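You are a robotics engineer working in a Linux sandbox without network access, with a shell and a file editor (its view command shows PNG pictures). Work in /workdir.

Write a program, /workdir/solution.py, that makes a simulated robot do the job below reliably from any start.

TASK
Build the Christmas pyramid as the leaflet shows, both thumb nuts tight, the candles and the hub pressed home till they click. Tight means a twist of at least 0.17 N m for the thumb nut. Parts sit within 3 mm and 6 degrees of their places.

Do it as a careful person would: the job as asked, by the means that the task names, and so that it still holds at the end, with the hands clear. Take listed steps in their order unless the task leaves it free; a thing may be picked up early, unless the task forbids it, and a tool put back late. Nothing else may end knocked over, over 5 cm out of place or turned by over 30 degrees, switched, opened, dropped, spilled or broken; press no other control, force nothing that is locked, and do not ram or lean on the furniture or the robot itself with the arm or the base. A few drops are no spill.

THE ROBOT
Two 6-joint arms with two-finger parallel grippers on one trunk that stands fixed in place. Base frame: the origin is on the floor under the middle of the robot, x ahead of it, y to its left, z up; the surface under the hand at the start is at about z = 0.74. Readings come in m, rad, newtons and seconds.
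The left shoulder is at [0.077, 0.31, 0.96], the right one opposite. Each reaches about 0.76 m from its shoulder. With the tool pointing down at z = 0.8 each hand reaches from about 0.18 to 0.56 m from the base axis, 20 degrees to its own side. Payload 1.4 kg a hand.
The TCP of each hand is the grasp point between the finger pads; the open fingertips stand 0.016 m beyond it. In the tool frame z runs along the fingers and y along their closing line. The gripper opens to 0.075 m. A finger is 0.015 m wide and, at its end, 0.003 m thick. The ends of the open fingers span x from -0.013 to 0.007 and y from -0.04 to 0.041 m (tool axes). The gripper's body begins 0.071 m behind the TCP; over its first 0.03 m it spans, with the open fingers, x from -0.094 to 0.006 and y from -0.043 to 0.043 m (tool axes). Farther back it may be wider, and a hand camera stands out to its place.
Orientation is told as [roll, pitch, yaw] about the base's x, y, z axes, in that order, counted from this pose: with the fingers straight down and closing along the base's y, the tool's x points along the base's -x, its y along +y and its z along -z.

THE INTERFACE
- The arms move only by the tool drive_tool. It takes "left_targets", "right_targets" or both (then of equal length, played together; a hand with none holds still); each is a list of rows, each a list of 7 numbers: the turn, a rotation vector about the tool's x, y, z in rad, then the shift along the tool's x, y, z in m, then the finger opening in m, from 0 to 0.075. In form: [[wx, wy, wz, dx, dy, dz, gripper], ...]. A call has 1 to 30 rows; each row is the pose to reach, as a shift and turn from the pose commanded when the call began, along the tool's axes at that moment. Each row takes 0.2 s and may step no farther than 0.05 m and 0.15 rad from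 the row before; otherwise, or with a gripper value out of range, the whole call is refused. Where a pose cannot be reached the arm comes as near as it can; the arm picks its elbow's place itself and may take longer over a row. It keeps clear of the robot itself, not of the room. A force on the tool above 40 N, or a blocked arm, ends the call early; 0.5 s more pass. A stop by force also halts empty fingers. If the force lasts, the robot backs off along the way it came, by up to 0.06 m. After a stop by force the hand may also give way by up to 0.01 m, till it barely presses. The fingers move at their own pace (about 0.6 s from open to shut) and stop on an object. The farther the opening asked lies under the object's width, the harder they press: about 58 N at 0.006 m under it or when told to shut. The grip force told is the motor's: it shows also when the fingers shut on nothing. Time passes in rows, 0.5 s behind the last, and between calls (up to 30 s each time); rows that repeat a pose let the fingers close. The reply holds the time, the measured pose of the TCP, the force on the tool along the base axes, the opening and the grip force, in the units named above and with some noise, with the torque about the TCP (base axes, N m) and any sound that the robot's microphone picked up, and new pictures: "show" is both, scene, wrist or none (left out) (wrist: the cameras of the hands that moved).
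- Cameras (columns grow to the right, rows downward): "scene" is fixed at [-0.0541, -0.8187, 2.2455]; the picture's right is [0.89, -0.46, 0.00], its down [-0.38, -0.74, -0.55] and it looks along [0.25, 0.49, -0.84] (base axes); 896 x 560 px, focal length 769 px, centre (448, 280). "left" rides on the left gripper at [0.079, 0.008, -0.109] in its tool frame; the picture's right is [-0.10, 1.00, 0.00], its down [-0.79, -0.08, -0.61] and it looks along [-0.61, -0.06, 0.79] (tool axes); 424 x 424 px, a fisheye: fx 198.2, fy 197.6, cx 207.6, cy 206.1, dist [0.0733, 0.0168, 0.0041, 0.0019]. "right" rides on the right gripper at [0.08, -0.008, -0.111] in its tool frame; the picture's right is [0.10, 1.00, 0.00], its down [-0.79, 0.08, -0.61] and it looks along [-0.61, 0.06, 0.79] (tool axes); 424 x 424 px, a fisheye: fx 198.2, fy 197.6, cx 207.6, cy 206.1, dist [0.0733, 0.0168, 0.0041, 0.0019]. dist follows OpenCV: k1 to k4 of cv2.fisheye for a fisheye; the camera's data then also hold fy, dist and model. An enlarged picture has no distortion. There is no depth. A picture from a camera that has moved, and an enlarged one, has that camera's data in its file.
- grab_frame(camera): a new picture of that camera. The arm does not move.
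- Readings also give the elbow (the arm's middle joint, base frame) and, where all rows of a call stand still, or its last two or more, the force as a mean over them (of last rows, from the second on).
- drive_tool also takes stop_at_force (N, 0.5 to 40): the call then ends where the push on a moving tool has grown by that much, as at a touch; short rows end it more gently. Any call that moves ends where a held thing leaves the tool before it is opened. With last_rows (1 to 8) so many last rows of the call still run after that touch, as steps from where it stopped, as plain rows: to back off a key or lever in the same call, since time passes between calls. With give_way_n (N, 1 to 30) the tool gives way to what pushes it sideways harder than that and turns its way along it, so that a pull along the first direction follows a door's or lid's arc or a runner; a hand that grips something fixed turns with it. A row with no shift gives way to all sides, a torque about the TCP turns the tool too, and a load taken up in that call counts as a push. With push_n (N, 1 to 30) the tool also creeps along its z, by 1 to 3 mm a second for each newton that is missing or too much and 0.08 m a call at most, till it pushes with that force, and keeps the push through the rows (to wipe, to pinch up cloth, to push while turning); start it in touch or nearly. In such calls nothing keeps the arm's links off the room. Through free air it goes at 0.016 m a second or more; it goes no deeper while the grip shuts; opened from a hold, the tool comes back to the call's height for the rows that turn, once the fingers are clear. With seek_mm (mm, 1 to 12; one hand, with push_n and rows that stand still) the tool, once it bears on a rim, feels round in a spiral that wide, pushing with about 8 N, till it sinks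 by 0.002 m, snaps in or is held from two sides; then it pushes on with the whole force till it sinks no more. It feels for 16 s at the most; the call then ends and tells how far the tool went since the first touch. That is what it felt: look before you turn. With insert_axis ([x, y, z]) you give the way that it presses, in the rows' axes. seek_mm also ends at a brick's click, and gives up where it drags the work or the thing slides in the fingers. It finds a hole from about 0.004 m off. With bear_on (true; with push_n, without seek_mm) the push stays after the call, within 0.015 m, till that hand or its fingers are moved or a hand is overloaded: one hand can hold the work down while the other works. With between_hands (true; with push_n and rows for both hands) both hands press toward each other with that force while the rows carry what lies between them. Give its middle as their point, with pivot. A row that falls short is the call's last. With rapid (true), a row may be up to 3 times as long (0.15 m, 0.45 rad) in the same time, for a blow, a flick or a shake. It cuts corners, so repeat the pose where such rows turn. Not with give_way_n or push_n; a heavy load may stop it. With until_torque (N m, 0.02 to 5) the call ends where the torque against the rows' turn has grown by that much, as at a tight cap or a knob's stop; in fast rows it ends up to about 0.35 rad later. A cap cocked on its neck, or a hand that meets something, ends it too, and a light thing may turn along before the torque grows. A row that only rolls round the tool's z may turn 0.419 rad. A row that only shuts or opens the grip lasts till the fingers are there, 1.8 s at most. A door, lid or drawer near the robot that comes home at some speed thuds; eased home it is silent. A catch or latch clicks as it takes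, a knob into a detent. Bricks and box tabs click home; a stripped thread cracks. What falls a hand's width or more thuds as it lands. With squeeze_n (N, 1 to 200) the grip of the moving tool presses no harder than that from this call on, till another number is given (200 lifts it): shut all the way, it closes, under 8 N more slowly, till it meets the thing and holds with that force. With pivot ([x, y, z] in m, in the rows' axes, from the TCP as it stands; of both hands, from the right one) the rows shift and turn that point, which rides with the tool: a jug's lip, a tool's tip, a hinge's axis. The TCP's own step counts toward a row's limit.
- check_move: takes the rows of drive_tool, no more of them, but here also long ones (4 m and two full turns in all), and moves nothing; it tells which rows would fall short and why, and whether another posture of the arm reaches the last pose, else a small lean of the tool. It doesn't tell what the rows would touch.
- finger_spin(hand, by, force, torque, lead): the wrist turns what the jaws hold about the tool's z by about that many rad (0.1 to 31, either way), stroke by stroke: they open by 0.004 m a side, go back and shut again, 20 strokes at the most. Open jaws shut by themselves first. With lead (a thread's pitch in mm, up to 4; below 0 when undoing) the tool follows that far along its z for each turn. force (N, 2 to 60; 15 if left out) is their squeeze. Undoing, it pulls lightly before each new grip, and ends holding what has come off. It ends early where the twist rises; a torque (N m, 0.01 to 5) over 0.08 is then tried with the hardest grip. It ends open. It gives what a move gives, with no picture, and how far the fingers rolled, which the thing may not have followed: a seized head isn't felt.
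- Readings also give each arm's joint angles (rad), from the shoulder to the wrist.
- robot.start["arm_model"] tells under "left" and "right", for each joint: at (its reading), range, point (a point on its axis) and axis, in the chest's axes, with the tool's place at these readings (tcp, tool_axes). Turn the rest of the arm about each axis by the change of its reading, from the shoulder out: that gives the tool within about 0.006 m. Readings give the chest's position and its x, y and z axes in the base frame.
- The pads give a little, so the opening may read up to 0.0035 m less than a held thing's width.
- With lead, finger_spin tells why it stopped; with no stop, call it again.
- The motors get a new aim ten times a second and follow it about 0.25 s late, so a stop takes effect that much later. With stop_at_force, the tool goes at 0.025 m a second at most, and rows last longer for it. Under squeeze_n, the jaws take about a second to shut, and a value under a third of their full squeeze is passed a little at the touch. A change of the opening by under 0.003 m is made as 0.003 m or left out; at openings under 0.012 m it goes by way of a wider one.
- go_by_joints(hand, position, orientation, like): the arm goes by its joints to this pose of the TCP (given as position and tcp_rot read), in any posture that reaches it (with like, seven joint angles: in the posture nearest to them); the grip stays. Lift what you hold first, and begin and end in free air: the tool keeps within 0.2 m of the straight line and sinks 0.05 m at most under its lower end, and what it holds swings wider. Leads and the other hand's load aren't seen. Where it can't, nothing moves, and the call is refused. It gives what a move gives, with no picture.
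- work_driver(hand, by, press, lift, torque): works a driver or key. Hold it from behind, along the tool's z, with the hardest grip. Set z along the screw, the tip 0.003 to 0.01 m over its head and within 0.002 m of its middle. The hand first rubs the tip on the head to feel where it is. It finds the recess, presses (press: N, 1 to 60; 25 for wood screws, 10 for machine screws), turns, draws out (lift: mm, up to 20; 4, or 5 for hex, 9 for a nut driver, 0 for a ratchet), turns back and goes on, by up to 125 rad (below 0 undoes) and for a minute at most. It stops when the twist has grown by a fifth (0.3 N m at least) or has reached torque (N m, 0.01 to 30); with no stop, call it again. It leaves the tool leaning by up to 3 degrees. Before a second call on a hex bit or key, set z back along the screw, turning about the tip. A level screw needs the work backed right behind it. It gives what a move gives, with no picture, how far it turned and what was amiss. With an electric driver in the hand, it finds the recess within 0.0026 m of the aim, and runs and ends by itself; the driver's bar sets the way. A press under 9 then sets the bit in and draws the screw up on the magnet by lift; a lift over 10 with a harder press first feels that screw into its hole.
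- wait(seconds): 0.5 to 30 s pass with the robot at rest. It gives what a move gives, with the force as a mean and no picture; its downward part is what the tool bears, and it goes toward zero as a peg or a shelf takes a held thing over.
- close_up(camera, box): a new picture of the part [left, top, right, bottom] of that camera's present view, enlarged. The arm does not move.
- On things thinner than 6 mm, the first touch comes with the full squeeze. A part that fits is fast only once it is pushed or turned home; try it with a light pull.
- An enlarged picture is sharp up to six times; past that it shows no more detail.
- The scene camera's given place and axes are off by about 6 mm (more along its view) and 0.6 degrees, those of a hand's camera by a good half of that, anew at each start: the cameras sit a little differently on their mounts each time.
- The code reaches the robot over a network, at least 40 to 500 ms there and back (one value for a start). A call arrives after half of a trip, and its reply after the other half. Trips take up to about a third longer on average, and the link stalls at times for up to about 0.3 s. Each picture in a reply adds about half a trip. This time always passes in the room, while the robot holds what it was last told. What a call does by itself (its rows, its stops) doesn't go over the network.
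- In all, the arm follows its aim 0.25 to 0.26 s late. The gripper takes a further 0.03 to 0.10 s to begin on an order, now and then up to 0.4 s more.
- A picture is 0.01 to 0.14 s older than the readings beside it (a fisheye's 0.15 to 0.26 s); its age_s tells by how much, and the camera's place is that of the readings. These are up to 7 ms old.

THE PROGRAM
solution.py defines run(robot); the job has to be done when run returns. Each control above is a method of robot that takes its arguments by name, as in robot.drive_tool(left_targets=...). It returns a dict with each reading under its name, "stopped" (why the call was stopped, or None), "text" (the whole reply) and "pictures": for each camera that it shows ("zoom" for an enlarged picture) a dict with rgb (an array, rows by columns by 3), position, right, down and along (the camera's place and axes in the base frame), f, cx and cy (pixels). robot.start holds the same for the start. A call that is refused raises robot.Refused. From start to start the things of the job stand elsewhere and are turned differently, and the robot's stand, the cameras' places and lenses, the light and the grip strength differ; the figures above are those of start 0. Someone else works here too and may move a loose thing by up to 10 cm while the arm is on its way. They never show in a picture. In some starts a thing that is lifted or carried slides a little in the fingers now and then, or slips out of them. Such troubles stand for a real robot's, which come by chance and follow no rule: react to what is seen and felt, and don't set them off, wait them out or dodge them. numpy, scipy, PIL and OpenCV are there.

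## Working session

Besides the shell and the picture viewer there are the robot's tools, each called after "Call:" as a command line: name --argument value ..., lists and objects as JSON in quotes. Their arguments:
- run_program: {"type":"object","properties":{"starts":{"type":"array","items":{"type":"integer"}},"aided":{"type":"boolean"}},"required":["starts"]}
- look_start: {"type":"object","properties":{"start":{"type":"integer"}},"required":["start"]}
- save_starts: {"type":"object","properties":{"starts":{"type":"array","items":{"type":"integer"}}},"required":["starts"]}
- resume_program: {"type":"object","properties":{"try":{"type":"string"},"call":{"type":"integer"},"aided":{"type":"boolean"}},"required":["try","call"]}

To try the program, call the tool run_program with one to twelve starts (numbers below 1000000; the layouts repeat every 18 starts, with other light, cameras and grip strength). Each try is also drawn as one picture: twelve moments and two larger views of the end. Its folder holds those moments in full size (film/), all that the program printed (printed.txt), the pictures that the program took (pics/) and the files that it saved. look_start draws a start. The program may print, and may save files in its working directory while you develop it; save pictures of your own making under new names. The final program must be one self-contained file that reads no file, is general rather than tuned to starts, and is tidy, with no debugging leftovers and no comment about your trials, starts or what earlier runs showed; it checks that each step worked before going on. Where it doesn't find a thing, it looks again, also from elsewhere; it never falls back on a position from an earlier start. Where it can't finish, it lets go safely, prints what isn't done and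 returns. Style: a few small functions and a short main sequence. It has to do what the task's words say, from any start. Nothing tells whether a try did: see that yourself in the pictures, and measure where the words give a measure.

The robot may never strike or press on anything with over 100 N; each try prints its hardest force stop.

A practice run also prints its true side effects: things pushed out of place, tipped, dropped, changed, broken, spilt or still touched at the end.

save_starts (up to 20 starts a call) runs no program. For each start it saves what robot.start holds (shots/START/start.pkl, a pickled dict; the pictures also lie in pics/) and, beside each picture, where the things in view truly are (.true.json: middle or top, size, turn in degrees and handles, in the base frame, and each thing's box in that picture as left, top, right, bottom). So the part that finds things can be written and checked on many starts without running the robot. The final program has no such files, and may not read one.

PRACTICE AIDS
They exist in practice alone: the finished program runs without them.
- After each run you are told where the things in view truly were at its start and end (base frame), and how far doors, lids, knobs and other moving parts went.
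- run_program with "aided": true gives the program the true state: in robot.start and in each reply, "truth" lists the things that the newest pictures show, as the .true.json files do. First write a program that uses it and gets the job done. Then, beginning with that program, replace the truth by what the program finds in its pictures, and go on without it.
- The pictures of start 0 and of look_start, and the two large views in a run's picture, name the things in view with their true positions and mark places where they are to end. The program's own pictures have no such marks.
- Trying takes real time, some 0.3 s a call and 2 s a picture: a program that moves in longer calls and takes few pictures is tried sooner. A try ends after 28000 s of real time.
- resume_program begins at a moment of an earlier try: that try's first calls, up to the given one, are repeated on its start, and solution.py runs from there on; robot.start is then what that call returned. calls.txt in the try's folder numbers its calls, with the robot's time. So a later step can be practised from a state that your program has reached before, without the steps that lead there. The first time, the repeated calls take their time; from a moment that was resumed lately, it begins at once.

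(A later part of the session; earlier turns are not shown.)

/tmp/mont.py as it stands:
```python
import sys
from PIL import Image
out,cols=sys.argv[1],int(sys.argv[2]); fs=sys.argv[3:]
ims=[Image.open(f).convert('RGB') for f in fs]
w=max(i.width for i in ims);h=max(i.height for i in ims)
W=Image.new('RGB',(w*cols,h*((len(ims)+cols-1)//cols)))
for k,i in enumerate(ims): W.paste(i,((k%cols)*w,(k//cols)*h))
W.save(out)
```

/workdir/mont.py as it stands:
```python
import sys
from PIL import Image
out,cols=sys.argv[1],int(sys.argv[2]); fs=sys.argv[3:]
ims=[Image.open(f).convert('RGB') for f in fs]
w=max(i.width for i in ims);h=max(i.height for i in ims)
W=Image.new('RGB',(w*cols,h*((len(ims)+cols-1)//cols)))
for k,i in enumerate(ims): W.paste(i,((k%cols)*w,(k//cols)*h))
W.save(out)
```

```bash
cd /workdir/dev; cat p08_finder.py
```

```text
# ---------------------------------------------------------------- finding things

FLAT = 'board', 'leaflet', 'base'
TELLING = dict(board=PINE, leaflet=PAPER, base=BEECH, turntable=FIR, hub=RED, column=RED, bar=WALNUT, nut=GOLD,
               candle=FLAME, vane=BEECH)
DOUBTS = dict(board=spread((0.03, 0.03, 4), (15, 15, 0.2)), base=spread((0.03, 0.03, 6), (8, 8, 0.1)),
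              leaflet=spread((0.03, 1, 3), (10, 10, 0.2)), hub=spread((4, 4, 7), 2), vane=spread((8, 3, 3), 2),
              nut=spread(10, 2))


def find_fingers(world, arm):
    """Learns how the camera sits on the hand, and its colour cast."""
    for opening in (0.075, 0.02):
        arm.grip(opening)
        arm.rest()
        tips = np.vstack([apply(finger.pose, [0.016 * Z, -0.02 * Z]) for finger in arm.fingers])
        view = arm.shoot()
        view.white = arm.white = table_tone(view.rgb)
        world.see(view, arm.fingers)
        world.see(arm.shoot(tips), arm.fingers)


def render(view, solids):
    """For every fourth pixel each way: the point that it shows, that point's material, and whether it is the table."""
    eye, grid = view.camera.pose, view.pixels()[2::4, 2::4] - 0.5
    rays = view.rays(grid.reshape(-1, 2)) @ eye[:3, :3].T
    reach, material, number = cast(solids, eye[:3, 3], rays)
    layers = eye[:3, 3] + reach[:, None] * rays, material, number < 0
    return [layer.reshape(grid.shape[:2] + layer.shape[1:]) for layer in layers]


def widened(mask, scale):
    return cv2.dilate(mask.astype('u1').repeat(scale, 0).repeat(scale, 1), np.ones((scale + 1, scale + 1))) > 0


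def station(arm, eye, boxes):
    """Some views from where the hand is. The camera's pose stays in the filter as an eye, to be improved later."""
    eye.put(np.eye(4), np.zeros(6), arm.camera)
    eye.attach(None)
    views = [View(arm.picture(box), eye, arm.white) for box in boxes]
    for view in views:
        view.free &= ~widened(~render(view, arm.solids())[2], 4)
    return views


def survey(world, outward):
    """Pictures from all round, place by place; each time from other places, and some of them farther out."""
    stations, stray = [], (world.rim is not None) * np.array([0.02, 0.04, 0, 6, 6, 12])
    for arm in world.arms:
        for place in SURVEY + RANDOM.uniform(-stray, stray):
            place[1] += RANDOM.uniform(0, outward)
            place = place * (1, arm.side, 1, arm.side, 1, arm.side)
            travel(world, arm, tool_pose(place[:3], *radians(place[3:])), 0.02, rest=2)
            stations.append(station(arm, world.eyes[len(stations)], TILES))
        park(world, arm)
    return stations


def table_rim(views):
    """The lines that bound the table top."""
    cells, votes = np.mgrid[0.1:1:0.005, -0.8:0.8:0.005, TABLE:1].reshape(3, -1).T, 0
    for view in views:
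        row, column = view.index(view.project(apply(inv(view.camera.pose), cells)))
        votes += view.free[row, column] * (view.likenesses[TABLETOP, row // 2, column // 2].astype('f4') - 0.3)
    return ConvexHull(cells[votes > 0.8, :2]).equations


class Clue:
    """How much better each of some materials would explain each pixel of a view than the known things do."""

    def __init__(self, world, view, kind, materials):
        self.view, self.eye, like = view, view.camera.pose, view.likenesses.astype('f4')
        points, paint, is_table = render(view, [part.solid for part in world.known()])
        explained = np.max([like[known] * widened(paint == known, 2) for known in np.unique(paint)], axis=0)
        explained = np.maximum(explained, like[PINE] * (kind == 'base'))
        usable = view.free[::2, ::2] & ~widened((is_table & (world.inside(points) < 0)) | (paint == PAPER), 2)
        self.reach = norm(points - self.eye[:3, 3], axis=-1).astype('f4').repeat(2, 0).repeat(2, 1).ravel() + 2 * MM
        self.gains = (usable * np.log((like[materials] + 0.03) / (explained + 0.03))).reshape(len(materials), -1)

    def gain(self, local, layers):
        row, column = self.view.index(self.view.project(local))
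        cell = row // 2 * (self.view.size[0] // 2) + column // 2
        return self.gains.ravel()[cell + layers * len(self.reach)] * (norm(local, axis=-1) < self.reach[cell])

    def suspects(self, layer, heights):
        """Points at some heights on rays through pixels that speak for a material."""
        gains = np.maximum(self.gains[layer], 0) ** 2 + 1e-9
        pixels = self.view.pixels()[::2, ::2].reshape(-1, 2)[RANDOM.choice(len(gains), len(heights), p=gains / gains.sum())]
        rays = self.view.rays(pixels + 0.5) @ self.eye[:3, :3].T
        return self.eye[:3, 3] + rays * ((heights - self.eye[2, 3]) / rays[:, 2])[:, None]


def frames(turns, shifts):
    poses = np.tile(np.eye(4), (len(turns), 1, 1))
    poses[:, :3, :3], poses[:, :3, 3] = Rotation.from_rotvec(turns).as_matrix(), shifts
    return poses


def sharpness(view, points):
    """How well a view shows some points: its pixels to a millimetre there, less for each point that is out of it."""
    local = apply(inv(view.camera.pose), points)
    return view.holds(view.project(local)).mean() ** 2 * view.focal[0] * MM / norm(local.mean(0))


def telling_points(kind):
    return SHAPES[kind].cloud[SHAPES[kind].skin[:, 6] == TELLING[kind]]


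class Search:
    """Looks for things of one kind, by the tones of their faces in all pictures."""

    def __init__(self, world, stations, kind):
        self.world, self.kind, self.shape, self.flat = world, kind, SHAPES[kind], kind in FLAT
        materials, layers = np.unique(self.shape.skin[:, 6].astype(int), return_inverse=True)
        self.skin, self.layer = np.c_[self.shape.skin[:, :6], layers], list(materials).index(TELLING[kind])
        self.telling = telling_points(kind)
        self.stations = [[Clue(world, view, kind, materials) for view in views[:1 if self.flat else 3]]
                         for views in stations]

    def places(self):
        """Points that several pictures show in the thing's most telling material, the surest first."""
        top = self.telling[:, 2].max() if self.flat else 0.07
        clues = [clue for station in self.stations for clue in station]
        points = np.vstack([clue.suspects(self.layer, TABLE + RANDOM.uniform(0, top, 1000)) for clue in clues])
        known = [part.cloud for part in self.world.known() if part.kind != 'board'] + [0 * Z]
        beside = cKDTree(np.vstack(known)).query(points, distance_upper_bound=4 * MM)[0]
        points = points[(self.world.inside(points) > 0) & (beside == np.inf)]
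        votes = sum(clue.gain(apply(inv(clue.eye), points).astype('f4'), self.layer) for clue in clues)
        points = points[np.argsort(-votes)[:(votes > 0).sum()]]
        while len(points):
            yield points[0]
            points = points[norm(points - points[0], axis=1) > max(0.5 * self.shape.radius, 0.02)]

    def scores(self, poses, clues, count):
        skin = self.skin[RANDOM.permutation(len(self.skin))[:count]]
        points, normals, total = np.c_[skin[:, :3], np.ones(len(skin))].T.astype('f4'), skin[:, 3:6].T.astype('f4'), 0
        for clue in clues:
            seen = (inv(clue.eye) @ poses).astype('f4')[:, :3]
            local = (seen.swapaxes(0, 1).reshape(-1, 4) @ points).reshape(3, len(poses), -1).transpose(1, 2, 0)
            facing = -np.einsum('pij,pi->pj', seen[..., :3], unit(seen[..., 3])).astype('f4') @ normals
            total += (clue.gain(local, skin[:, 6].astype(int)) * np.maximum(facing, 0)).mean(1)
        return total - 100 * np.maximum(TABLE - (poses[:, 2] @ points).min(1) - 2 * MM, 0)

    def unlike(self, poses, count):
        """The first few poses that differ in attitude."""
        chosen, symmetries = [], np.array(SYMMETRIES.get(self.kind, FLIPS[:2]))[:, :3, :3]
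        while len(poses) and len(chosen) < count:
            chosen.append(poses[0])
            poses = poses[np.einsum('pij,sij->ps', poses[:, :3, :3], poses[0, :3, :3] @ symmetries).max(1) < 2.5]
        return np.array(chosen)

    def poses_at(self, place):
        """Some good poses that cover a point: many tries, of which the best are varied ever less."""
        ball = place + 0.6 * self.shape.radius * BALL
        clues = [max(station, key=lambda clue: sharpness(clue.view, ball)) for station in self.stations]
        clues = sorted(clues, key=lambda clue: -sharpness(clue.view, ball))[:6]
        count, pivot = 1000, shift(self.telling.mean(0))
        tilts = (RANDOM.random((count, 1)) < 0.7 * (not self.flat)) * Rotation.random(count, RANDOM).as_rotvec()
        poses = (frames(np.outer(RANDOM.uniform(-pi, pi, count), Z), place)
                 @ frames(tilts, 0) @ frames(0 * tilts, -RANDOM.choice(self.telling, count)))
        levers = np.array([norm(np.cross(self.shape.cloud - pivot[:3, 3], axis), axis=1).mean() for axis in (X, Y, Z)])
        flips, count = Rotation.create_group('O').as_rotvec(), 300
        for stage, size in enumerate(np.geomspace(0.12 * self.shape.radius + MM, 0.6 * MM, 14)):
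            if self.flat:
                poses[:, 2, 3] = TABLE
            scores = self.scores(poses, clues, 60 + 15 * stage)
            best = self.unlike(poses[np.argsort(-scores)], max(14 - stage, 4))
            turns = np.clip(RANDOM.normal(0, size, (count, 3)) / levers, -0.6, 0.6)
            flipped = RANDOM.random(count) < 0.2 * (stage < 9)
            turns[flipped] += RANDOM.choice(flips, flipped.sum())
            changes = frames(turns * (Z if self.flat else 1), RANDOM.normal(0, size, (count, 3)))
            poses = np.vstack([best, RANDOM.choice(best, count) @ pivot @ changes @ inv(pivot)])
        DEV['scores'] = self.scores(best, clues, 400)  #DEV
        if self.kind == 'hub':
            return [best[0] @ spin for spin in SPINS[:4]]
        return [pose @ FLIPS[int(self.kind == 'base' and pose[0, 0] < 0)] for pose in best]


def confirm(world, views, part):
    """Fits a part in the pictures that show it, the best first, and tells how well its outline matches them."""
    cloud = part.cloud[::20]
    rated = sorted([(sharpness(view, cloud), k) for k, view in enumerate(views)], reverse=True)
    shares, counts = [0], [20]
    for rating, k in rated[:99 if part.kind in FLAT else 8]:
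        if rating > 0.08:
            fit = Fit(world, part, views[k])
            if fit.share > GOOD_FIT + 0.05:
                fit.keep()
            shares.append(fit.share)
            counts.append(fit.expected * views[k].focal[0] / 200)
    DEV['shares'] = np.array(shares[1:])  #DEV
    return np.average(shares, weights=counts)


def assume(world, views, part, pose, doubt):
    """Takes a part to lie near a pose; tells how well the pictures bear out the part or the load that hides it."""
    part.put(pose, np.zeros(6))
    part.loosen(doubt, pose @ shift(part.shape.middle * (part.kind not in FLAT)))
    part.known = True
    matches = [confirm(world, views, each) for each in [part] + part.load]
    return max(matches[0], np.mean(matches) + 0.15 * bool(part.load))


def levelled(kind, pose):
    """The pose made upright, about the telling part and without turning the x axis aside."""
    pivot = shift(telling_points(kind).mean(0))
    return frame(rotation(Z * bearing(pose[:, 0])), (pose @ pivot)[:3, 3]) @ inv(pivot)


def best_match(world, views, part, poses):
    """The match, pose and doubt of the guess that the edges bear out best; an upright one gets a start."""
    def tried(pose, level):
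        doubt = DOUBTS.get(part.kind, spread(5, 2)) * np.where(level, (0.05, 0.05, 1, 1, 1, 1), 1)
        for _ in range(2):
            with world.belief.on_trial():
                match, pose, part.known = assume(world, views, part, pose, doubt), part.pose, False
            if match < 0.5:
                break
        DEV['tried'].append('%.2f/%.0f' % (match, degrees(np.arccos(pose[2, 2].clip(-1, 1)))))  #DEV
        return match + 0.025 * level - np.mean(world.sunk(part.kind, pose) > 6 * MM), pose, doubt

    DEV['tried'] = []  #DEV
    guesses = sorted([tried(pose, False) for pose in poses], key=first, reverse=True)
    guesses += [tried(levelled(part.kind, guess[1]), True) for guess in guesses[:2] if part.kind not in FLAT]
    return max(guesses, key=first)


def accept(world, views, part, match, pose, doubt):
    part.forget()
    if match > 0.62:
        assume(world, views, part, pose, doubt)
        sunk = world.sunk(part.kind, part.pose)
        part.local = shift(sunk[sunk < 5 * MM].max(initial=0) * Z) @ part.local
    dev_log('ACCEPT', part.known, part.kind, '%.2f' % match, part.middle * 1000, part.pose[:3, 2], *DEV['tried'])  #DEV


def find(world, stations, kind, seats):
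    """Tries likely places for the missing parts of a kind; a fair match or a seat counts if no good match turns up."""
    def is_new(point):
        return not any(part.known and part.surrounds(point) for part in world.all(kind))

    def take(guess):
        if world.missing(kind) and is_new(apply(guess[1], search.telling.mean(0))):
            accept(world, views, world.missing(kind)[0], *guess)

    search, views, fair = Search(world, stations, kind), sum(stations, []), []
    for place in islice(filter(is_new, search.places()), 2 * len(world.missing(kind)) + 9):
        fair.append(best_match(world, views, world.missing(kind)[0], search.poses_at(place)))
        dev_log('place', kind, place * 1000, DEV['scores'], *DEV['tried'])  #DEV
        if fair[-1][0] > 0.72:
            take(fair.pop())
        if not world.missing(kind):
            return
    for seat in seats:
        match, *rest = best_match(world, views, world.missing(kind)[0], seat @ SYMMETRIES[kind][:8])
        dev_log('seat', kind, *DEV['tried'])  #DEV
        fair.append((match + 0.1, *rest))
    for guess in sorted(fair, key=first, reverse=True):
        take(guess)


def find_spin(world, views, turntable):
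    """The turntable spins at a touch, so every way that it may face is tried."""
    def match(spin):
        with world.belief.on_trial():
            turntable.local = turntable.local @ spin
            value = confirm(world, views, turntable)  #DEV
            dev_log('spin', degrees(rotvec(spin)[2]), '%.2f' % value)  #DEV
            return value + 0.05 * (spin is SPINS[0])  #DEV
            return confirm(world, views, turntable) + 0.05 * (spin is SPINS[0])

    turntable.local = turntable.local @ max(SPINS[-3:] + SPINS[:5], key=match)


def recheck(world, views, part, at_work):
    """Looks whether a part is still where it was. What is fast or built in is only measured anew."""
    if part.parent:
        part.unsettle()
        if part.kind == 'turntable':
            find_spin(world, views, part)
        match = confirm(world, views, part)
        dev_log('recheck', part.kind, '%.2f' % match, DEV['shares'])  #DEV
        if match < 0.4 and at_work and not part.fast:
            part.forget()
    else:
        fitted = part.fitted
        match, pose, doubt = best_match(world, views, part, [part.pose])
        accept(world, views, part, match - 0.05 * (part.kind not in FLAT), pose, doubt)
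        part.fitted = fitted and part.known


def take_stock(world, step):
    """Looks all round for every thing, and again from other places if some are missing."""
    for arm in world.arms:
        find_fingers(world, arm)
    for outward in (0, 0.2):
        stations = survey(world, outward)
        for kind in KIT:
            for part in world.all(kind):
                if part.known:
                    recheck(world, sum(stations, []), part, kind == step.kind)
            if world.missing(kind):
                if kind in FLAT:
                    world.rim = table_rim([views[0] for views in stations])
                find(world, stations, kind, step.host.pose @ step.seats if kind == step.kind else [])
        if all(part.known for part in world.parts):
            return
```

```bash
cd /workdir/runs; cat /workdir/dev/xf.py; for s in 90 92 94 96 98 100; do echo == $s; grep -E "SAVED|TROUBLE|(ACCEPT.*candle)" 037_start$s/dev.log | grep -v "test drop" | awk '/TROUBLE no hand/{print prev3; print prev2; print prev1; print $0} {prev3=prev2; prev2=prev1; prev1=$0}' | cut -c1-130 | head -12; done
```

```text
exec(open('/workdir/dev/sol.py').read())
import glob
class Fake:
    def __init__(s,path): s.start,s.log=pickle.load(open(path,'rb'));s.i=0;s.log+=[[e for e in s.log if 'right_targets' in e[1]][0]]*3
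    def __getattr__(s,k):
        def f(**a):
            while s.log[s.i][0]!=k: s.i+=1
            s.i+=1;return s.log[s.i-1][2]
        return f
def _grip(s,opening): s.opening=opening;s.drive([s.motors+s.droop])
def replay(s):
    Arm.rest=lambda s:None;Arm.grip=_grip
    DEV['quiet']=1
    w=World(Fake(sorted(glob.glob(f'/workdir/runs/*_start{s}/replies.pkl'))[-1]))
    for arm in w.arms: park(w,arm);find_fingers(w,arm)
    return w,survey(w,0)
def sheet(w,stations,idx,name='/tmp/m.png',cols=4):
    V=[v for s in stations for v in s];S=[p.solid for p in w.known()]
    ims=[dev_draw(V[i],S) for i in idx];cv2.imwrite(name,np.vstack([np.hstack(ims[k:k+cols]) for k in range(0,len(ims),cols)]))
def stock(w,S):
    for kind in KIT:
        t=time.time()
        if kind in FLAT: w.rim=table_rim([x[0] for x in S])
        find(w,S,kind,[])
        dev_log('TIME',kind,'%.1f'%(time.time()-t))
def report(w,s):
    T=[t for t in dev_truth(s) if t['name'] in KIND];A=[];B=[]
    for t in T:
        c=[p for p in w.known() if p.kind==KIND[t['name']]]
        if c:
            p=min(c,key=lambda p:norm(p.middle-t['centre']))
            if norm(p.middle-t['centre'])<.03 and t['tilt']==0: A.append(t['centre']);B.append(p.middle)
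    A,B=np.array(A),np.array(B);a,b=(A-A.mean(0))@(1,1j,0),(B-B.mean(0))@(1,1j,0);G=shift(A.mean(0)*(1,1,0))@turn(Z*np.angle((a*b.conj()).sum()))@shift(-B.mean(0)*(1,1,0));out=[];E=[]
    for t in T:
        c=[p for p in w.known() if p.kind==KIND[t['name']]]
        if not c: out.append('%s MISSING'%t['name']);continue
        p=min(c,key=lambda p:norm(apply(G,p.middle)-t['centre']));d=(apply(G,p.middle)-t['centre'])*1000;P=G@p.pose
        tilt=degrees(np.arccos(np.clip(P[2,2],-1,1)));yaw=degrees(np.arctan2(P[1,0],P[0,0]))
        if p.kind in('bar','column'): tilt=min(tilt,180-tilt)
        per=dict(vane=360,bar=180,hub=60,turntable=120,base=180).get(p.kind,1);dy=(yaw-t['yaw']-dict(base=90,turntable=30).get(p.kind,0)+per/2)%per-per/2
        E.append(norm(d))
        if norm(d)>4 or abs(tilt-t['tilt'])>7 or abs(dy)>5: out.append('%s %s d %s tilt %.0f/%.0f dyaw %.0f'%(p.kind,np.array(t['centre'][:2])*1000,d.round(0),tilt,t['tilt'],dy))
    print('start',s,'median %.1f'%np.median(E),'unknown',[p.kind for p in w.parts if not p.known],*['\n    '+o for o in out],flush=True)
== 90
231 ACCEPT True candle 0.72 [ 417.37 -166.58  740.56] [0.98 0.1  0.15] 0.72/82 0.00/81 0.00/91 0.42/89 0.40/2 0.10/0
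231 SAVED call 166 stock
271 SAVED call 182 turntable
271 TROUBLE no hand can take the candle where it lies 
455 ACCEPT True candle 0.80 [279.61 264.25 788.21] [0.   0.02 1.  ] 0.76/3 0.31/135 0.44/40 0.37/45 0.77/1 0.77/1
455 SAVED call 333 stock
492 SAVED call 355 candle
492 TROUBLE no hand can take the candle where it lies 
492 TROUBLE no hand can take the candle where it lies 
575 ACCEPT True candle 0.71 [ 428.36 -166.83  728.66] [0.95 0.12 0.3 ] 0.76/72 0.44/0
575 SAVED call 424 stock
575 TROUBLE no hand can take the candle where it lies 
== 92
351 ACCEPT True candle 0.77 [416.21 311.12 775.4 ] [0.   0.01 1.  ] 0.81/1 0.79/1
351 ACCEPT True candle 0.81 [442.58 241.38 761.51] [0.92 0.4  0.03] 0.81/89 0.80/90 0.25/170 0.22/141 0.55/1 0.56/0
351 SAVED call 265 stock
351 TROUBLE no hand can take the candle where it lies 
== 94
235 ACCEPT True candle 0.71 [ 310.04 -145.87  744.76] [-0.03  1.    0.01] 0.00/90 0.00/91 0.15/138 0.32/103 0.31/0 0.29/0
235 SAVED call 168 stock
274 SAVED call 186 turntable
274 TROUBLE no hand can take the candle where it lies 
461 ACCEPT True candle 0.70 [369.23 199.72 787.29] [0.02 0.   1.  ] 0.72/1 0.72/1
461 ACCEPT True candle 0.67 [ 308.68 -147.53  748.92] [-0.02  1.    0.  ] 0.72/90 0.27/0
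461 SAVED call 339 stock
461 TROUBLE no hand can take the candle where it lies 
540 ACCEPT True candle 0.62 [ 310.25 -153.04  749.86] [-0.03  0.99 -0.12] 0.67/97 0.25/0
540 SAVED call 406 stock
573 SAVED call 427 candle
573 TROUBLE no hand can take the candle where it lies 
== 96
342 ACCEPT True candle 0.74 [464.01 389.02 777.04] [-0.01 -0.    1.  ] 0.76/1 0.77/0
342 ACCEPT True candle 0.80 [508.63 275.85 762.9 ] [ 0.97 -0.22  0.04] 0.80/88 0.78/93 0.47/49 0.00/92 0.56/0 0.54/0
342 SAVED call 272 stock
342 TROUBLE no hand can take the candle where it lies 
512 ACCEPT True candle 0.75 [508.91 275.84 761.98] [ 0.97 -0.22  0.03] 0.80/88 0.54/0
512 ACCEPT True candle 0.75 [501.74 133.88 745.41] [ 0.76  0.65 -0.01] 0.75/90 0.49/122 0.18/155 0.16/90 0.27/0 0.26/0
512 SAVED call 421 stock
512 TROUBLE no hand can take the candle where it lies 
588 ACCEPT True candle 0.69 [502.11 134.37 745.73] [ 0.76  0.65 -0.  ] 0.74/90 0.22/0
588 SAVED call 488 stock
699 SAVED call 543 candle
699 TROUBLE no hand can take the candle where it lies 
== 98
570 ACCEPT False candle 0.25 [418.98 218.08 808.27] [-0.03  0.01  1.  ] 0.30/2 0.23/0
570 ACCEPT True candle 0.80 [445.08 214.19 760.96] [ 0.98 -0.2   0.  ] 0.80/90 0.48/117 0.28/168 0.48/67 0.51/0 0.00/0
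570 SAVED call 375 stock
570 TROUBLE no hand can take the candle where it lies 
570 TROUBLE no hand can take the candle where it lies 
666 ACCEPT True candle 0.74 [445.15 214.17 761.68] [ 0.98 -0.2   0.01] 0.79/90 0.50/0
666 SAVED call 443 stock
666 TROUBLE no hand can take the candle where it lies 
666 TROUBLE no hand can take the candle where it lies 
759 ACCEPT True candle 0.70 [444.62 214.01 761.19] [ 0.98 -0.19  0.  ] 0.75/90 0.54/0
759 SAVED call 511 stock
759 TROUBLE no hand can take the candle where it lies 
== 100
397 SAVED call 288 candle
497 ACCEPT True candle 0.75 [366.75 112.73 745.58] [-0.96  0.27  0.01] 0.75/90 0.43/121 0.33/92 0.32/88 0.26/0 0.27/0
497 SAVED call 371 stock
497 TROUBLE no hand can take the candle where it lies 
869 SAVED call 655 column
898 SAVED call 677 column
1004 SAVED call 761 stock
1004 TROUBLE no hand can take the bar where it lies 
1004 SAVED call 761 stock
1004 TROUBLE no hand can take the bar where it lies 
1086 SAVED call 829 stock
1086 TROUBLE no hand can take the bar where it lies 
```

```bash
cd /workdir/runs; ls 037_start90 | grep -v "^v[0-9]" | head -40; cat 037_start90/printed.txt | head -40; awk '$1>=150 && $1<=232' 037_start90/dev.log | grep -E "ACCEPT|place|recheck|seat" | cut -c1-200
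```

```text
calls.txt
dev.log
film
film.png
pics
printed.txt
solution.py
views.pkl
w0070.pkl
w0080.pkl
w0166.pkl
w0182.pkl
w0250.pkl
w0333.pkl
w0355.pkl
w0424.pkl
w0491.pkl
w0558.pkl
w0641.pkl
w0668.pkl
w0691.pkl
w0776.pkl
w0799.pkl
w0889.pkl
w0914.pkl
w1087.pkl
w1115.pkl
w1273.pkl
271 Setback: no hand can take the candle where it lies.
492 Setback: no hand can take the candle where it lies.
575 Setback: no hand can take the candle where it lies.
652 Setback: no hand can take the candle where it lies.
GIVE UP candle
undone ['candle', 'hub', 'vane']
231 ACCEPT True base 0.80 [362.7  -19.68 802.07] [ 0. -0.  1.] 0.80/0
231 ACCEPT True board 0.87 [ 430.41 -264.8   747.39] [ 0. -0.  1.] 0.87/0
231 ACCEPT False board 0.25 [419.55 260.08 748.01] [0. 0. 1.] 0.25/0
231 place board [334.34 223.01 741.7 ] [2.46 1.64 1.62] 0.73/0 0.15/0 0.36/0
231 ACCEPT True board 0.73 [290.12 277.92 748.22] [0. 0. 1.] 0.73/0 0.15/0 0.36/0
231 ACCEPT True leaflet 0.78 [725.06 -30.74 873.26] [0.03 0.   1.  ] 0.78/2
231 ACCEPT False turntable 0.07 [374.79 208.04 839.21] [-0.17  0.04  0.98] 0.10/10 0.09/0
231 place turntable [256.7  213.82 794.63] [1.95 0.9  0.74 0.72] 0.84/69 0.43/102 0.31/90 0.32/15 0.25/0 0.23/0
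231 ACCEPT True turntable 0.84 [292.31 233.44 818.15] [ 0.9  -0.23  0.36] 0.84/69 0.43/102 0.31/90 0.32/15 0.25/0 0.23/0
231 ACCEPT True hub 0.80 [ 535.44 -313.53  780.88] [ 0. -0.  1.] 0.83/0 0.83/0
231 ACCEPT False column -0.02 [462.69 200.85 789.41] [-0. -0.  1.] 0.00/0 0.00/0
231 ACCEPT False column -0.02 [529.07 202.2  789.57] [-0. -0.  1.] 0.01/0 0.01/0
231 place column [382.35 184.76 769.6 ] [2.55 0.7  0.69 0.4 ] 0.77/180 0.27/42 0.38/151 0.31/122 0.73/0 0.33/0
231 ACCEPT True column 0.77 [379.19 192.12 789.44] [-0. -0. -1.] 0.77/180 0.27/42 0.38/151 0.31/122 0.73/0 0.33/0
231 place column [317.   201.71 775.66] [ 2.4   0.25  0.57 -0.13] 0.76/180 0.27/134 0.29/64 0.26/87 0.77/0 0.12/0
231 ACCEPT True column 0.79 [314.98 208.8  790.04] [0. 0. 1.] 0.76/180 0.27/134 0.29/64 0.26/87 0.77/0 0.12/0
231 ACCEPT False bar 0.30 [351.38 381.04 757.39] [0.01 0.27 0.96] 0.25/30 0.33/0
231 place bar [325.05 366.27 772.69] [1.99 1.78 2.23 1.39] 0.72/166 0.69/123 0.77/15 0.58/135 0.72/3 0.72/3
231 ACCEPT True bar 0.77 [286.69 419.32 756.08] [0.08 0.24 0.97] 0.72/166 0.69/123 0.77/15 0.58/135 0.72/3 0.72/3
231 ACCEPT True nut 0.82 [ 547.84 -236.43  768.75] [0.03 0.01 1.  ] 0.85/2 0.85/2
231 ACCEPT True nut 0.72 [ 627.8  -139.83  752.81] [-0.03 -0.03  1.  ] 0.75/7 0.74/2
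231 ACCEPT True vane 0.72 [ 481.52 -173.33  762.23] [ 0.02 -0.01  1.  ] 0.75/1 0.75/1
231 ACCEPT True vane 0.74 [ 464.4  -314.31  762.3 ] [0.04 0.   1.  ] 0.78/3 0.77/2
231 ACCEPT True vane 0.80 [ 386.58 -218.71  762.17] [0. 0. 1.] 0.83/0 0.82/0
231 ACCEPT True vane 0.79 [ 396.75 -321.08  762.19] [0.01 0.   1.  ] 0.79/9 0.82/1
231 ACCEPT True vane 0.82 [ 318.73 -225.32  762.15] [-0. -0.  1.] 0.85/1 0.85/0
231 ACCEPT True vane 0.83 [ 328.67 -327.54  762.21] [-0.  0.  1.] 0.85/0 0.85/0
231 ACCEPT False candle 0.23 [389.88 219.5  775.78] [-0.01 -0.01  1.  ] 0.22/1 0.26/0
231 ACCEPT False candle 0.07 [388.12 299.44 775.65] [-0.    0.01  1.  ] 0.11/1 0.09/0
231 place candle [262.21 325.64 804.77] [ 0.17  0.08 -0.    0.01] 0.82/9 0.38/83 0.35/48 0.34/131 0.76/4 0.77/4
231 ACCEPT True candle 0.82 [267.32 325.05 778.09] [-0.15  0.04  0.99] 0.82/9 0.38/83 0.35/48 0.34/131 0.76/4 0.77/4
231 place candle [379.36 300.65 755.52] [0.01 0.   0.   0.  ] 0.00/90 0.00/90 0.00/90 0.00/90 0.00/0 0.00/0
231 place candle [ 482.8  -146.51  751.99] [ 0.17  0.08  0.1  -0.01] 0.36/77 0.14/92 0.43/95 0.45/104 0.08/0 0.45/2
231 place candle [ 451.54 -171.    756.28] [-0.01  0.01  0.   -0.01] 0.72/82 0.00/81 0.00/91 0.42/89 0.40/2 0.10/0
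231 ACCEPT True candle 0.72 [ 417.37 -166.58  740.56] [0.98 0.1  0.15] 0.72/82 0.00/81 0.00/91 0.42/89 0.40/2 0.10/0
```

```bash
cd /workdir/runs; awk '$1>=150 && $1<=236' 037_start94/dev.log | grep -E "ACCEPT|place|recheck|seat" | cut -c1-200;  ls 037_start94/film
```

```text
235 ACCEPT True base 0.74 [347.95  43.99 802.07] [0. 0. 1.] 0.74/0
235 ACCEPT True board 0.87 [ 447.59 -210.95  747.75] [0. 0. 1.] 0.87/0
235 ACCEPT True board 0.85 [453.12 254.84 748.45] [0. 0. 1.] 0.85/0
235 ACCEPT True leaflet 0.77 [735.84  69.14 871.11] [0.03 0.   1.  ] 0.77/2
235 ACCEPT False turntable 0.24 [411.2  194.5  857.51] [-0.17  0.01  0.98] 0.29/10 0.20/0
235 place turntable [466.63 210.17 773.2 ] [2.65 1.31 1.18 0.57] 0.78/13 0.35/31 0.38/15 0.21/43 0.52/1 0.53/1
235 ACCEPT True turntable 0.78 [457.5  197.19 822.34] [0.23 0.03 0.97] 0.78/13 0.35/31 0.38/15 0.21/43 0.52/1 0.53/1
235 ACCEPT True hub 0.79 [ 575.12 -266.89  780.81] [-0. -0.  1.] 0.81/0 0.81/0
235 ACCEPT True column 0.77 [564.49 201.22 789.05] [ 0.01 -0.    1.  ] 0.80/0 0.80/0
235 ACCEPT True column 0.77 [498.26 197.81 789.54] [ 0. -0.  1.] 0.80/0 0.79/0
235 ACCEPT True bar 0.76 [330.02 380.92 745.28] [ 0. -0.  1.] 0.81/3 0.79/0
235 ACCEPT True nut 0.78 [ 528.15 -182.14  768.72] [0.03 0.01 1.  ] 0.82/2 0.81/1
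235 ACCEPT True nut 0.79 [ 571.3  -171.33  768.72] [0.02 0.02 1.  ] 0.80/2 0.82/1
235 ACCEPT True vane 0.75 [ 324.07 -137.6   762.22] [-0.01 -0.02  1.  ] 0.78/1 0.78/1
235 ACCEPT True vane 0.72 [ 475.79 -160.21  762.74] [0.1  0.01 0.99] 0.77/6 0.73/3
235 ACCEPT True vane 0.70 [ 477.96 -262.84  762.33] [ 0.04 -0.    1.  ] 0.71/6 0.72/1
235 ACCEPT True vane 0.69 [ 409.66 -263.9   762.19] [ 0.01 -0.    1.  ] 0.72/1 0.72/1
235 ACCEPT True vane 0.72 [ 407.86 -161.5   762.14] [-0. -0.  1.] 0.74/0 0.74/0
235 ACCEPT True vane 0.77 [ 341.35 -265.14  762.16] [-0.01 -0.    1.  ] 0.75/4 0.79/0
235 ACCEPT True candle 0.70 [420.06 293.1  776.48] [-0.01 -0.    1.  ] 0.73/1 0.73/0
235 ACCEPT False candle 0.18 [423.65 213.49 776.43] [0.   0.01 1.  ] 0.17/1 0.21/0
235 place candle [317.4  119.5  749.29] [ 0.19  0.08  0.11 -0.15] 0.39/83 0.14/87 0.00/86 0.18/178 0.18/0 0.14/0
235 place candle [373.07 120.28 747.93] [0.08 0.   0.09 0.04] 0.41/91 0.05/91 0.00/89 0.00/90 0.23/0 0.07/0
235 place candle [352.83 125.28 748.9 ] [ 0.22  0.12  0.1  -0.25] 0.37/92 0.32/81 0.10/89 0.19/168 0.21/0 0.24/0
235 place candle [269.99  55.84 758.08] [0.23 0.21 0.   0.  ] 0.47/86 0.32/89 0.36/123 0.07/62 0.33/1 0.27/0
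235 place candle [ 597.53 -259.37  778.46] [-0.    0.   -0.   -0.03] 0.00/65 0.00/68 0.00/75 0.10/79 0.00/0 0.10/0
235 place candle [ 298.73 -129.93  752.21] [0.19 0.17 0.17 0.12] 0.62/93 0.37/87 0.71/90 0.38/67 0.25/1 0.36/0
235 place candle [409.35 391.05 740.57] [ 0.05 -0.06 -0.2  -0.32] 0.52/82 0.02/87 0.20/139 0.22/93 0.26/0 0.21/0
235 place candle [313.58 213.72 742.2 ] [0.39 0.17 0.01 0.  ] 0.54/103 0.56/82 0.00/92 0.47/81 0.31/0 0.28/1
235 place candle [371.12 -34.22 749.77] [ 0.28  0.25 -0.03 -0.  ] 0.55/90 0.58/73 0.05/91 0.00/90 0.15/0 0.11/0
235 place candle [317.4  150.47 741.16] [ 0.32  0.02 -0.11 -0.31] 0.67/89 0.00/93 0.23/154 0.26/90 0.31/0 0.29/1
235 place candle [270.4   37.   765.86] [0.08 0.04 0.   0.  ] 0.00/90 0.00/91 0.15/138 0.32/103 0.31/0 0.29/0
235 ACCEPT True candle 0.71 [ 310.04 -145.87  744.76] [-0.03  1.    0.01] 0.00/90 0.00/91 0.15/138 0.32/103 0.31/0 0.29/0
00_0s.png
01_54s.png
02_126s.png
03_204s.png
04_295s.png
05_461s.png
06_649s.png
07_948s.png
08_1113s.png
09_1373s.png
10_1609s.png
11_1881s.png
```

```bash
cd /workdir/runs; awk '$1>=125 && $1<=156' 037_start90/dev.log | grep -v miss | cut -c1-220 | head -50; python3 /workdir/mont.py /tmp/m.png 2 037_start90/film/02*.png 037_start90/film/03*.png 037_start94/film/02*.png 037_start94/film/03*.png
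```

```text
128   drive l 22  at [468.3 307.  901.9] aim-at [-1.03  0.72 -5.78] F [-1.6, 0.0, 1.0] w 16.8 0.0 
128 see v012 turn 0.83/252 s1.7 d1.6/0.4
131   drive l 12  at [483.9 307.3 842.2] aim-at [-1.5  -0.76 -7.25] F [0.0, 1.0, 2.0] w 16.8 0.1 
131 see v013 turn 0.83/222 s1.5 d1.0/0.2
133   drive l 5  at [488.2 307.1 827.8] aim-at [-2.17 -1.1  -7.51] F [-1.0, 0.5, 1.9] w 16.8 0.0 
133 grasp error (-0.8 0.6 -1.3 mm | -0.0 -0.3 -0.2 deg)
134   drive l 2 {'squeeze_n': 40} at [487.5 307.6 827.3] aim-at [ 1.16 -0.19  1.04] F [-3.5, 0.1, -0.3] w 4.9 35.2 
136   drive l 7  at [485.6 307.8 852.6] aim-at [ 4.74 -0.29 12.82] F [-0.4, -0.2, -2.4] w 4.9 35.5 
136 see v014 turn 0.82/185 s1.2 d0.9/0.2
136 in hand (-0.4 0.0 0.1 mm | -0.0 0.3 0.1 deg)
136 put cost 0.2897840390749479
136 travel left 0 [4. 4.]
138   drive l 6  at [473.3 279.8 884.6] aim-at [ 3.83 -0.33 10.86] F [2.6, 1.3, -2.1] w 4.9 35.6 
138 DROP turntable [483.45 280.52 871.28]
139   drive l 2  at [473.8 279.6 884.4] aim-at [0.25 0.61 1.44] F [-2.0, 0.9, 0.0] w 24.9 0.0 
139 TROUBLE test drop of turntable 
141   drive l 2 {'squeeze_n': 40} at [473.7 279.8 884.3] aim-at [0.85 0.21 1.34] F [-6.1, 0.6, 0.0] w 5.5 9.6 
142   drive l 2 {'squeeze_n': 40} at [473.8 280.  884.5] aim-at [0.65 0.21 1.04] F [-1.9, 0.4, -0.3] w 4.9 35.5 
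144   drive l 7  at [474.2 281.6 912.6] aim-at [ 1.61 -1.37 10.97] F [5.2, -0.1, -3.1] w 4.9 35.3 
144 SET DOWN turntable 1 [-0.97  0.26  0.   -0.26 -0.97  0.   -0.   -0.    1.    0.33  0.22  0.76]
144 travel left 1 [4. 4.]
147   drive l 12  at [377.3 210.1 915.9] aim-at [-60.45  11.71 -44.87] F [1.5, 1.5, 17.2] w 4.9 36.0 
152   drive l 20  at [361.2 210.6 848.5] aim-at [-47.48   9.36 -17.83] F [-0.2, 0.0, 3.5] w 5.2 37.7 
152   drive l 3  at [353.6 213.2 842.1] aim-at [ 8.05 -2.39  7.12] F [-2.3, 0.4, -2.3] w 13.9 0.1 
155   drive l 12  at [325.5 220.8 912.1] aim-at [ 1.46 -1.34  6.73] F [0.7, 0.2, -3.8] w 13.9 0.1 
155 travel left 0 [4. 4.]
```

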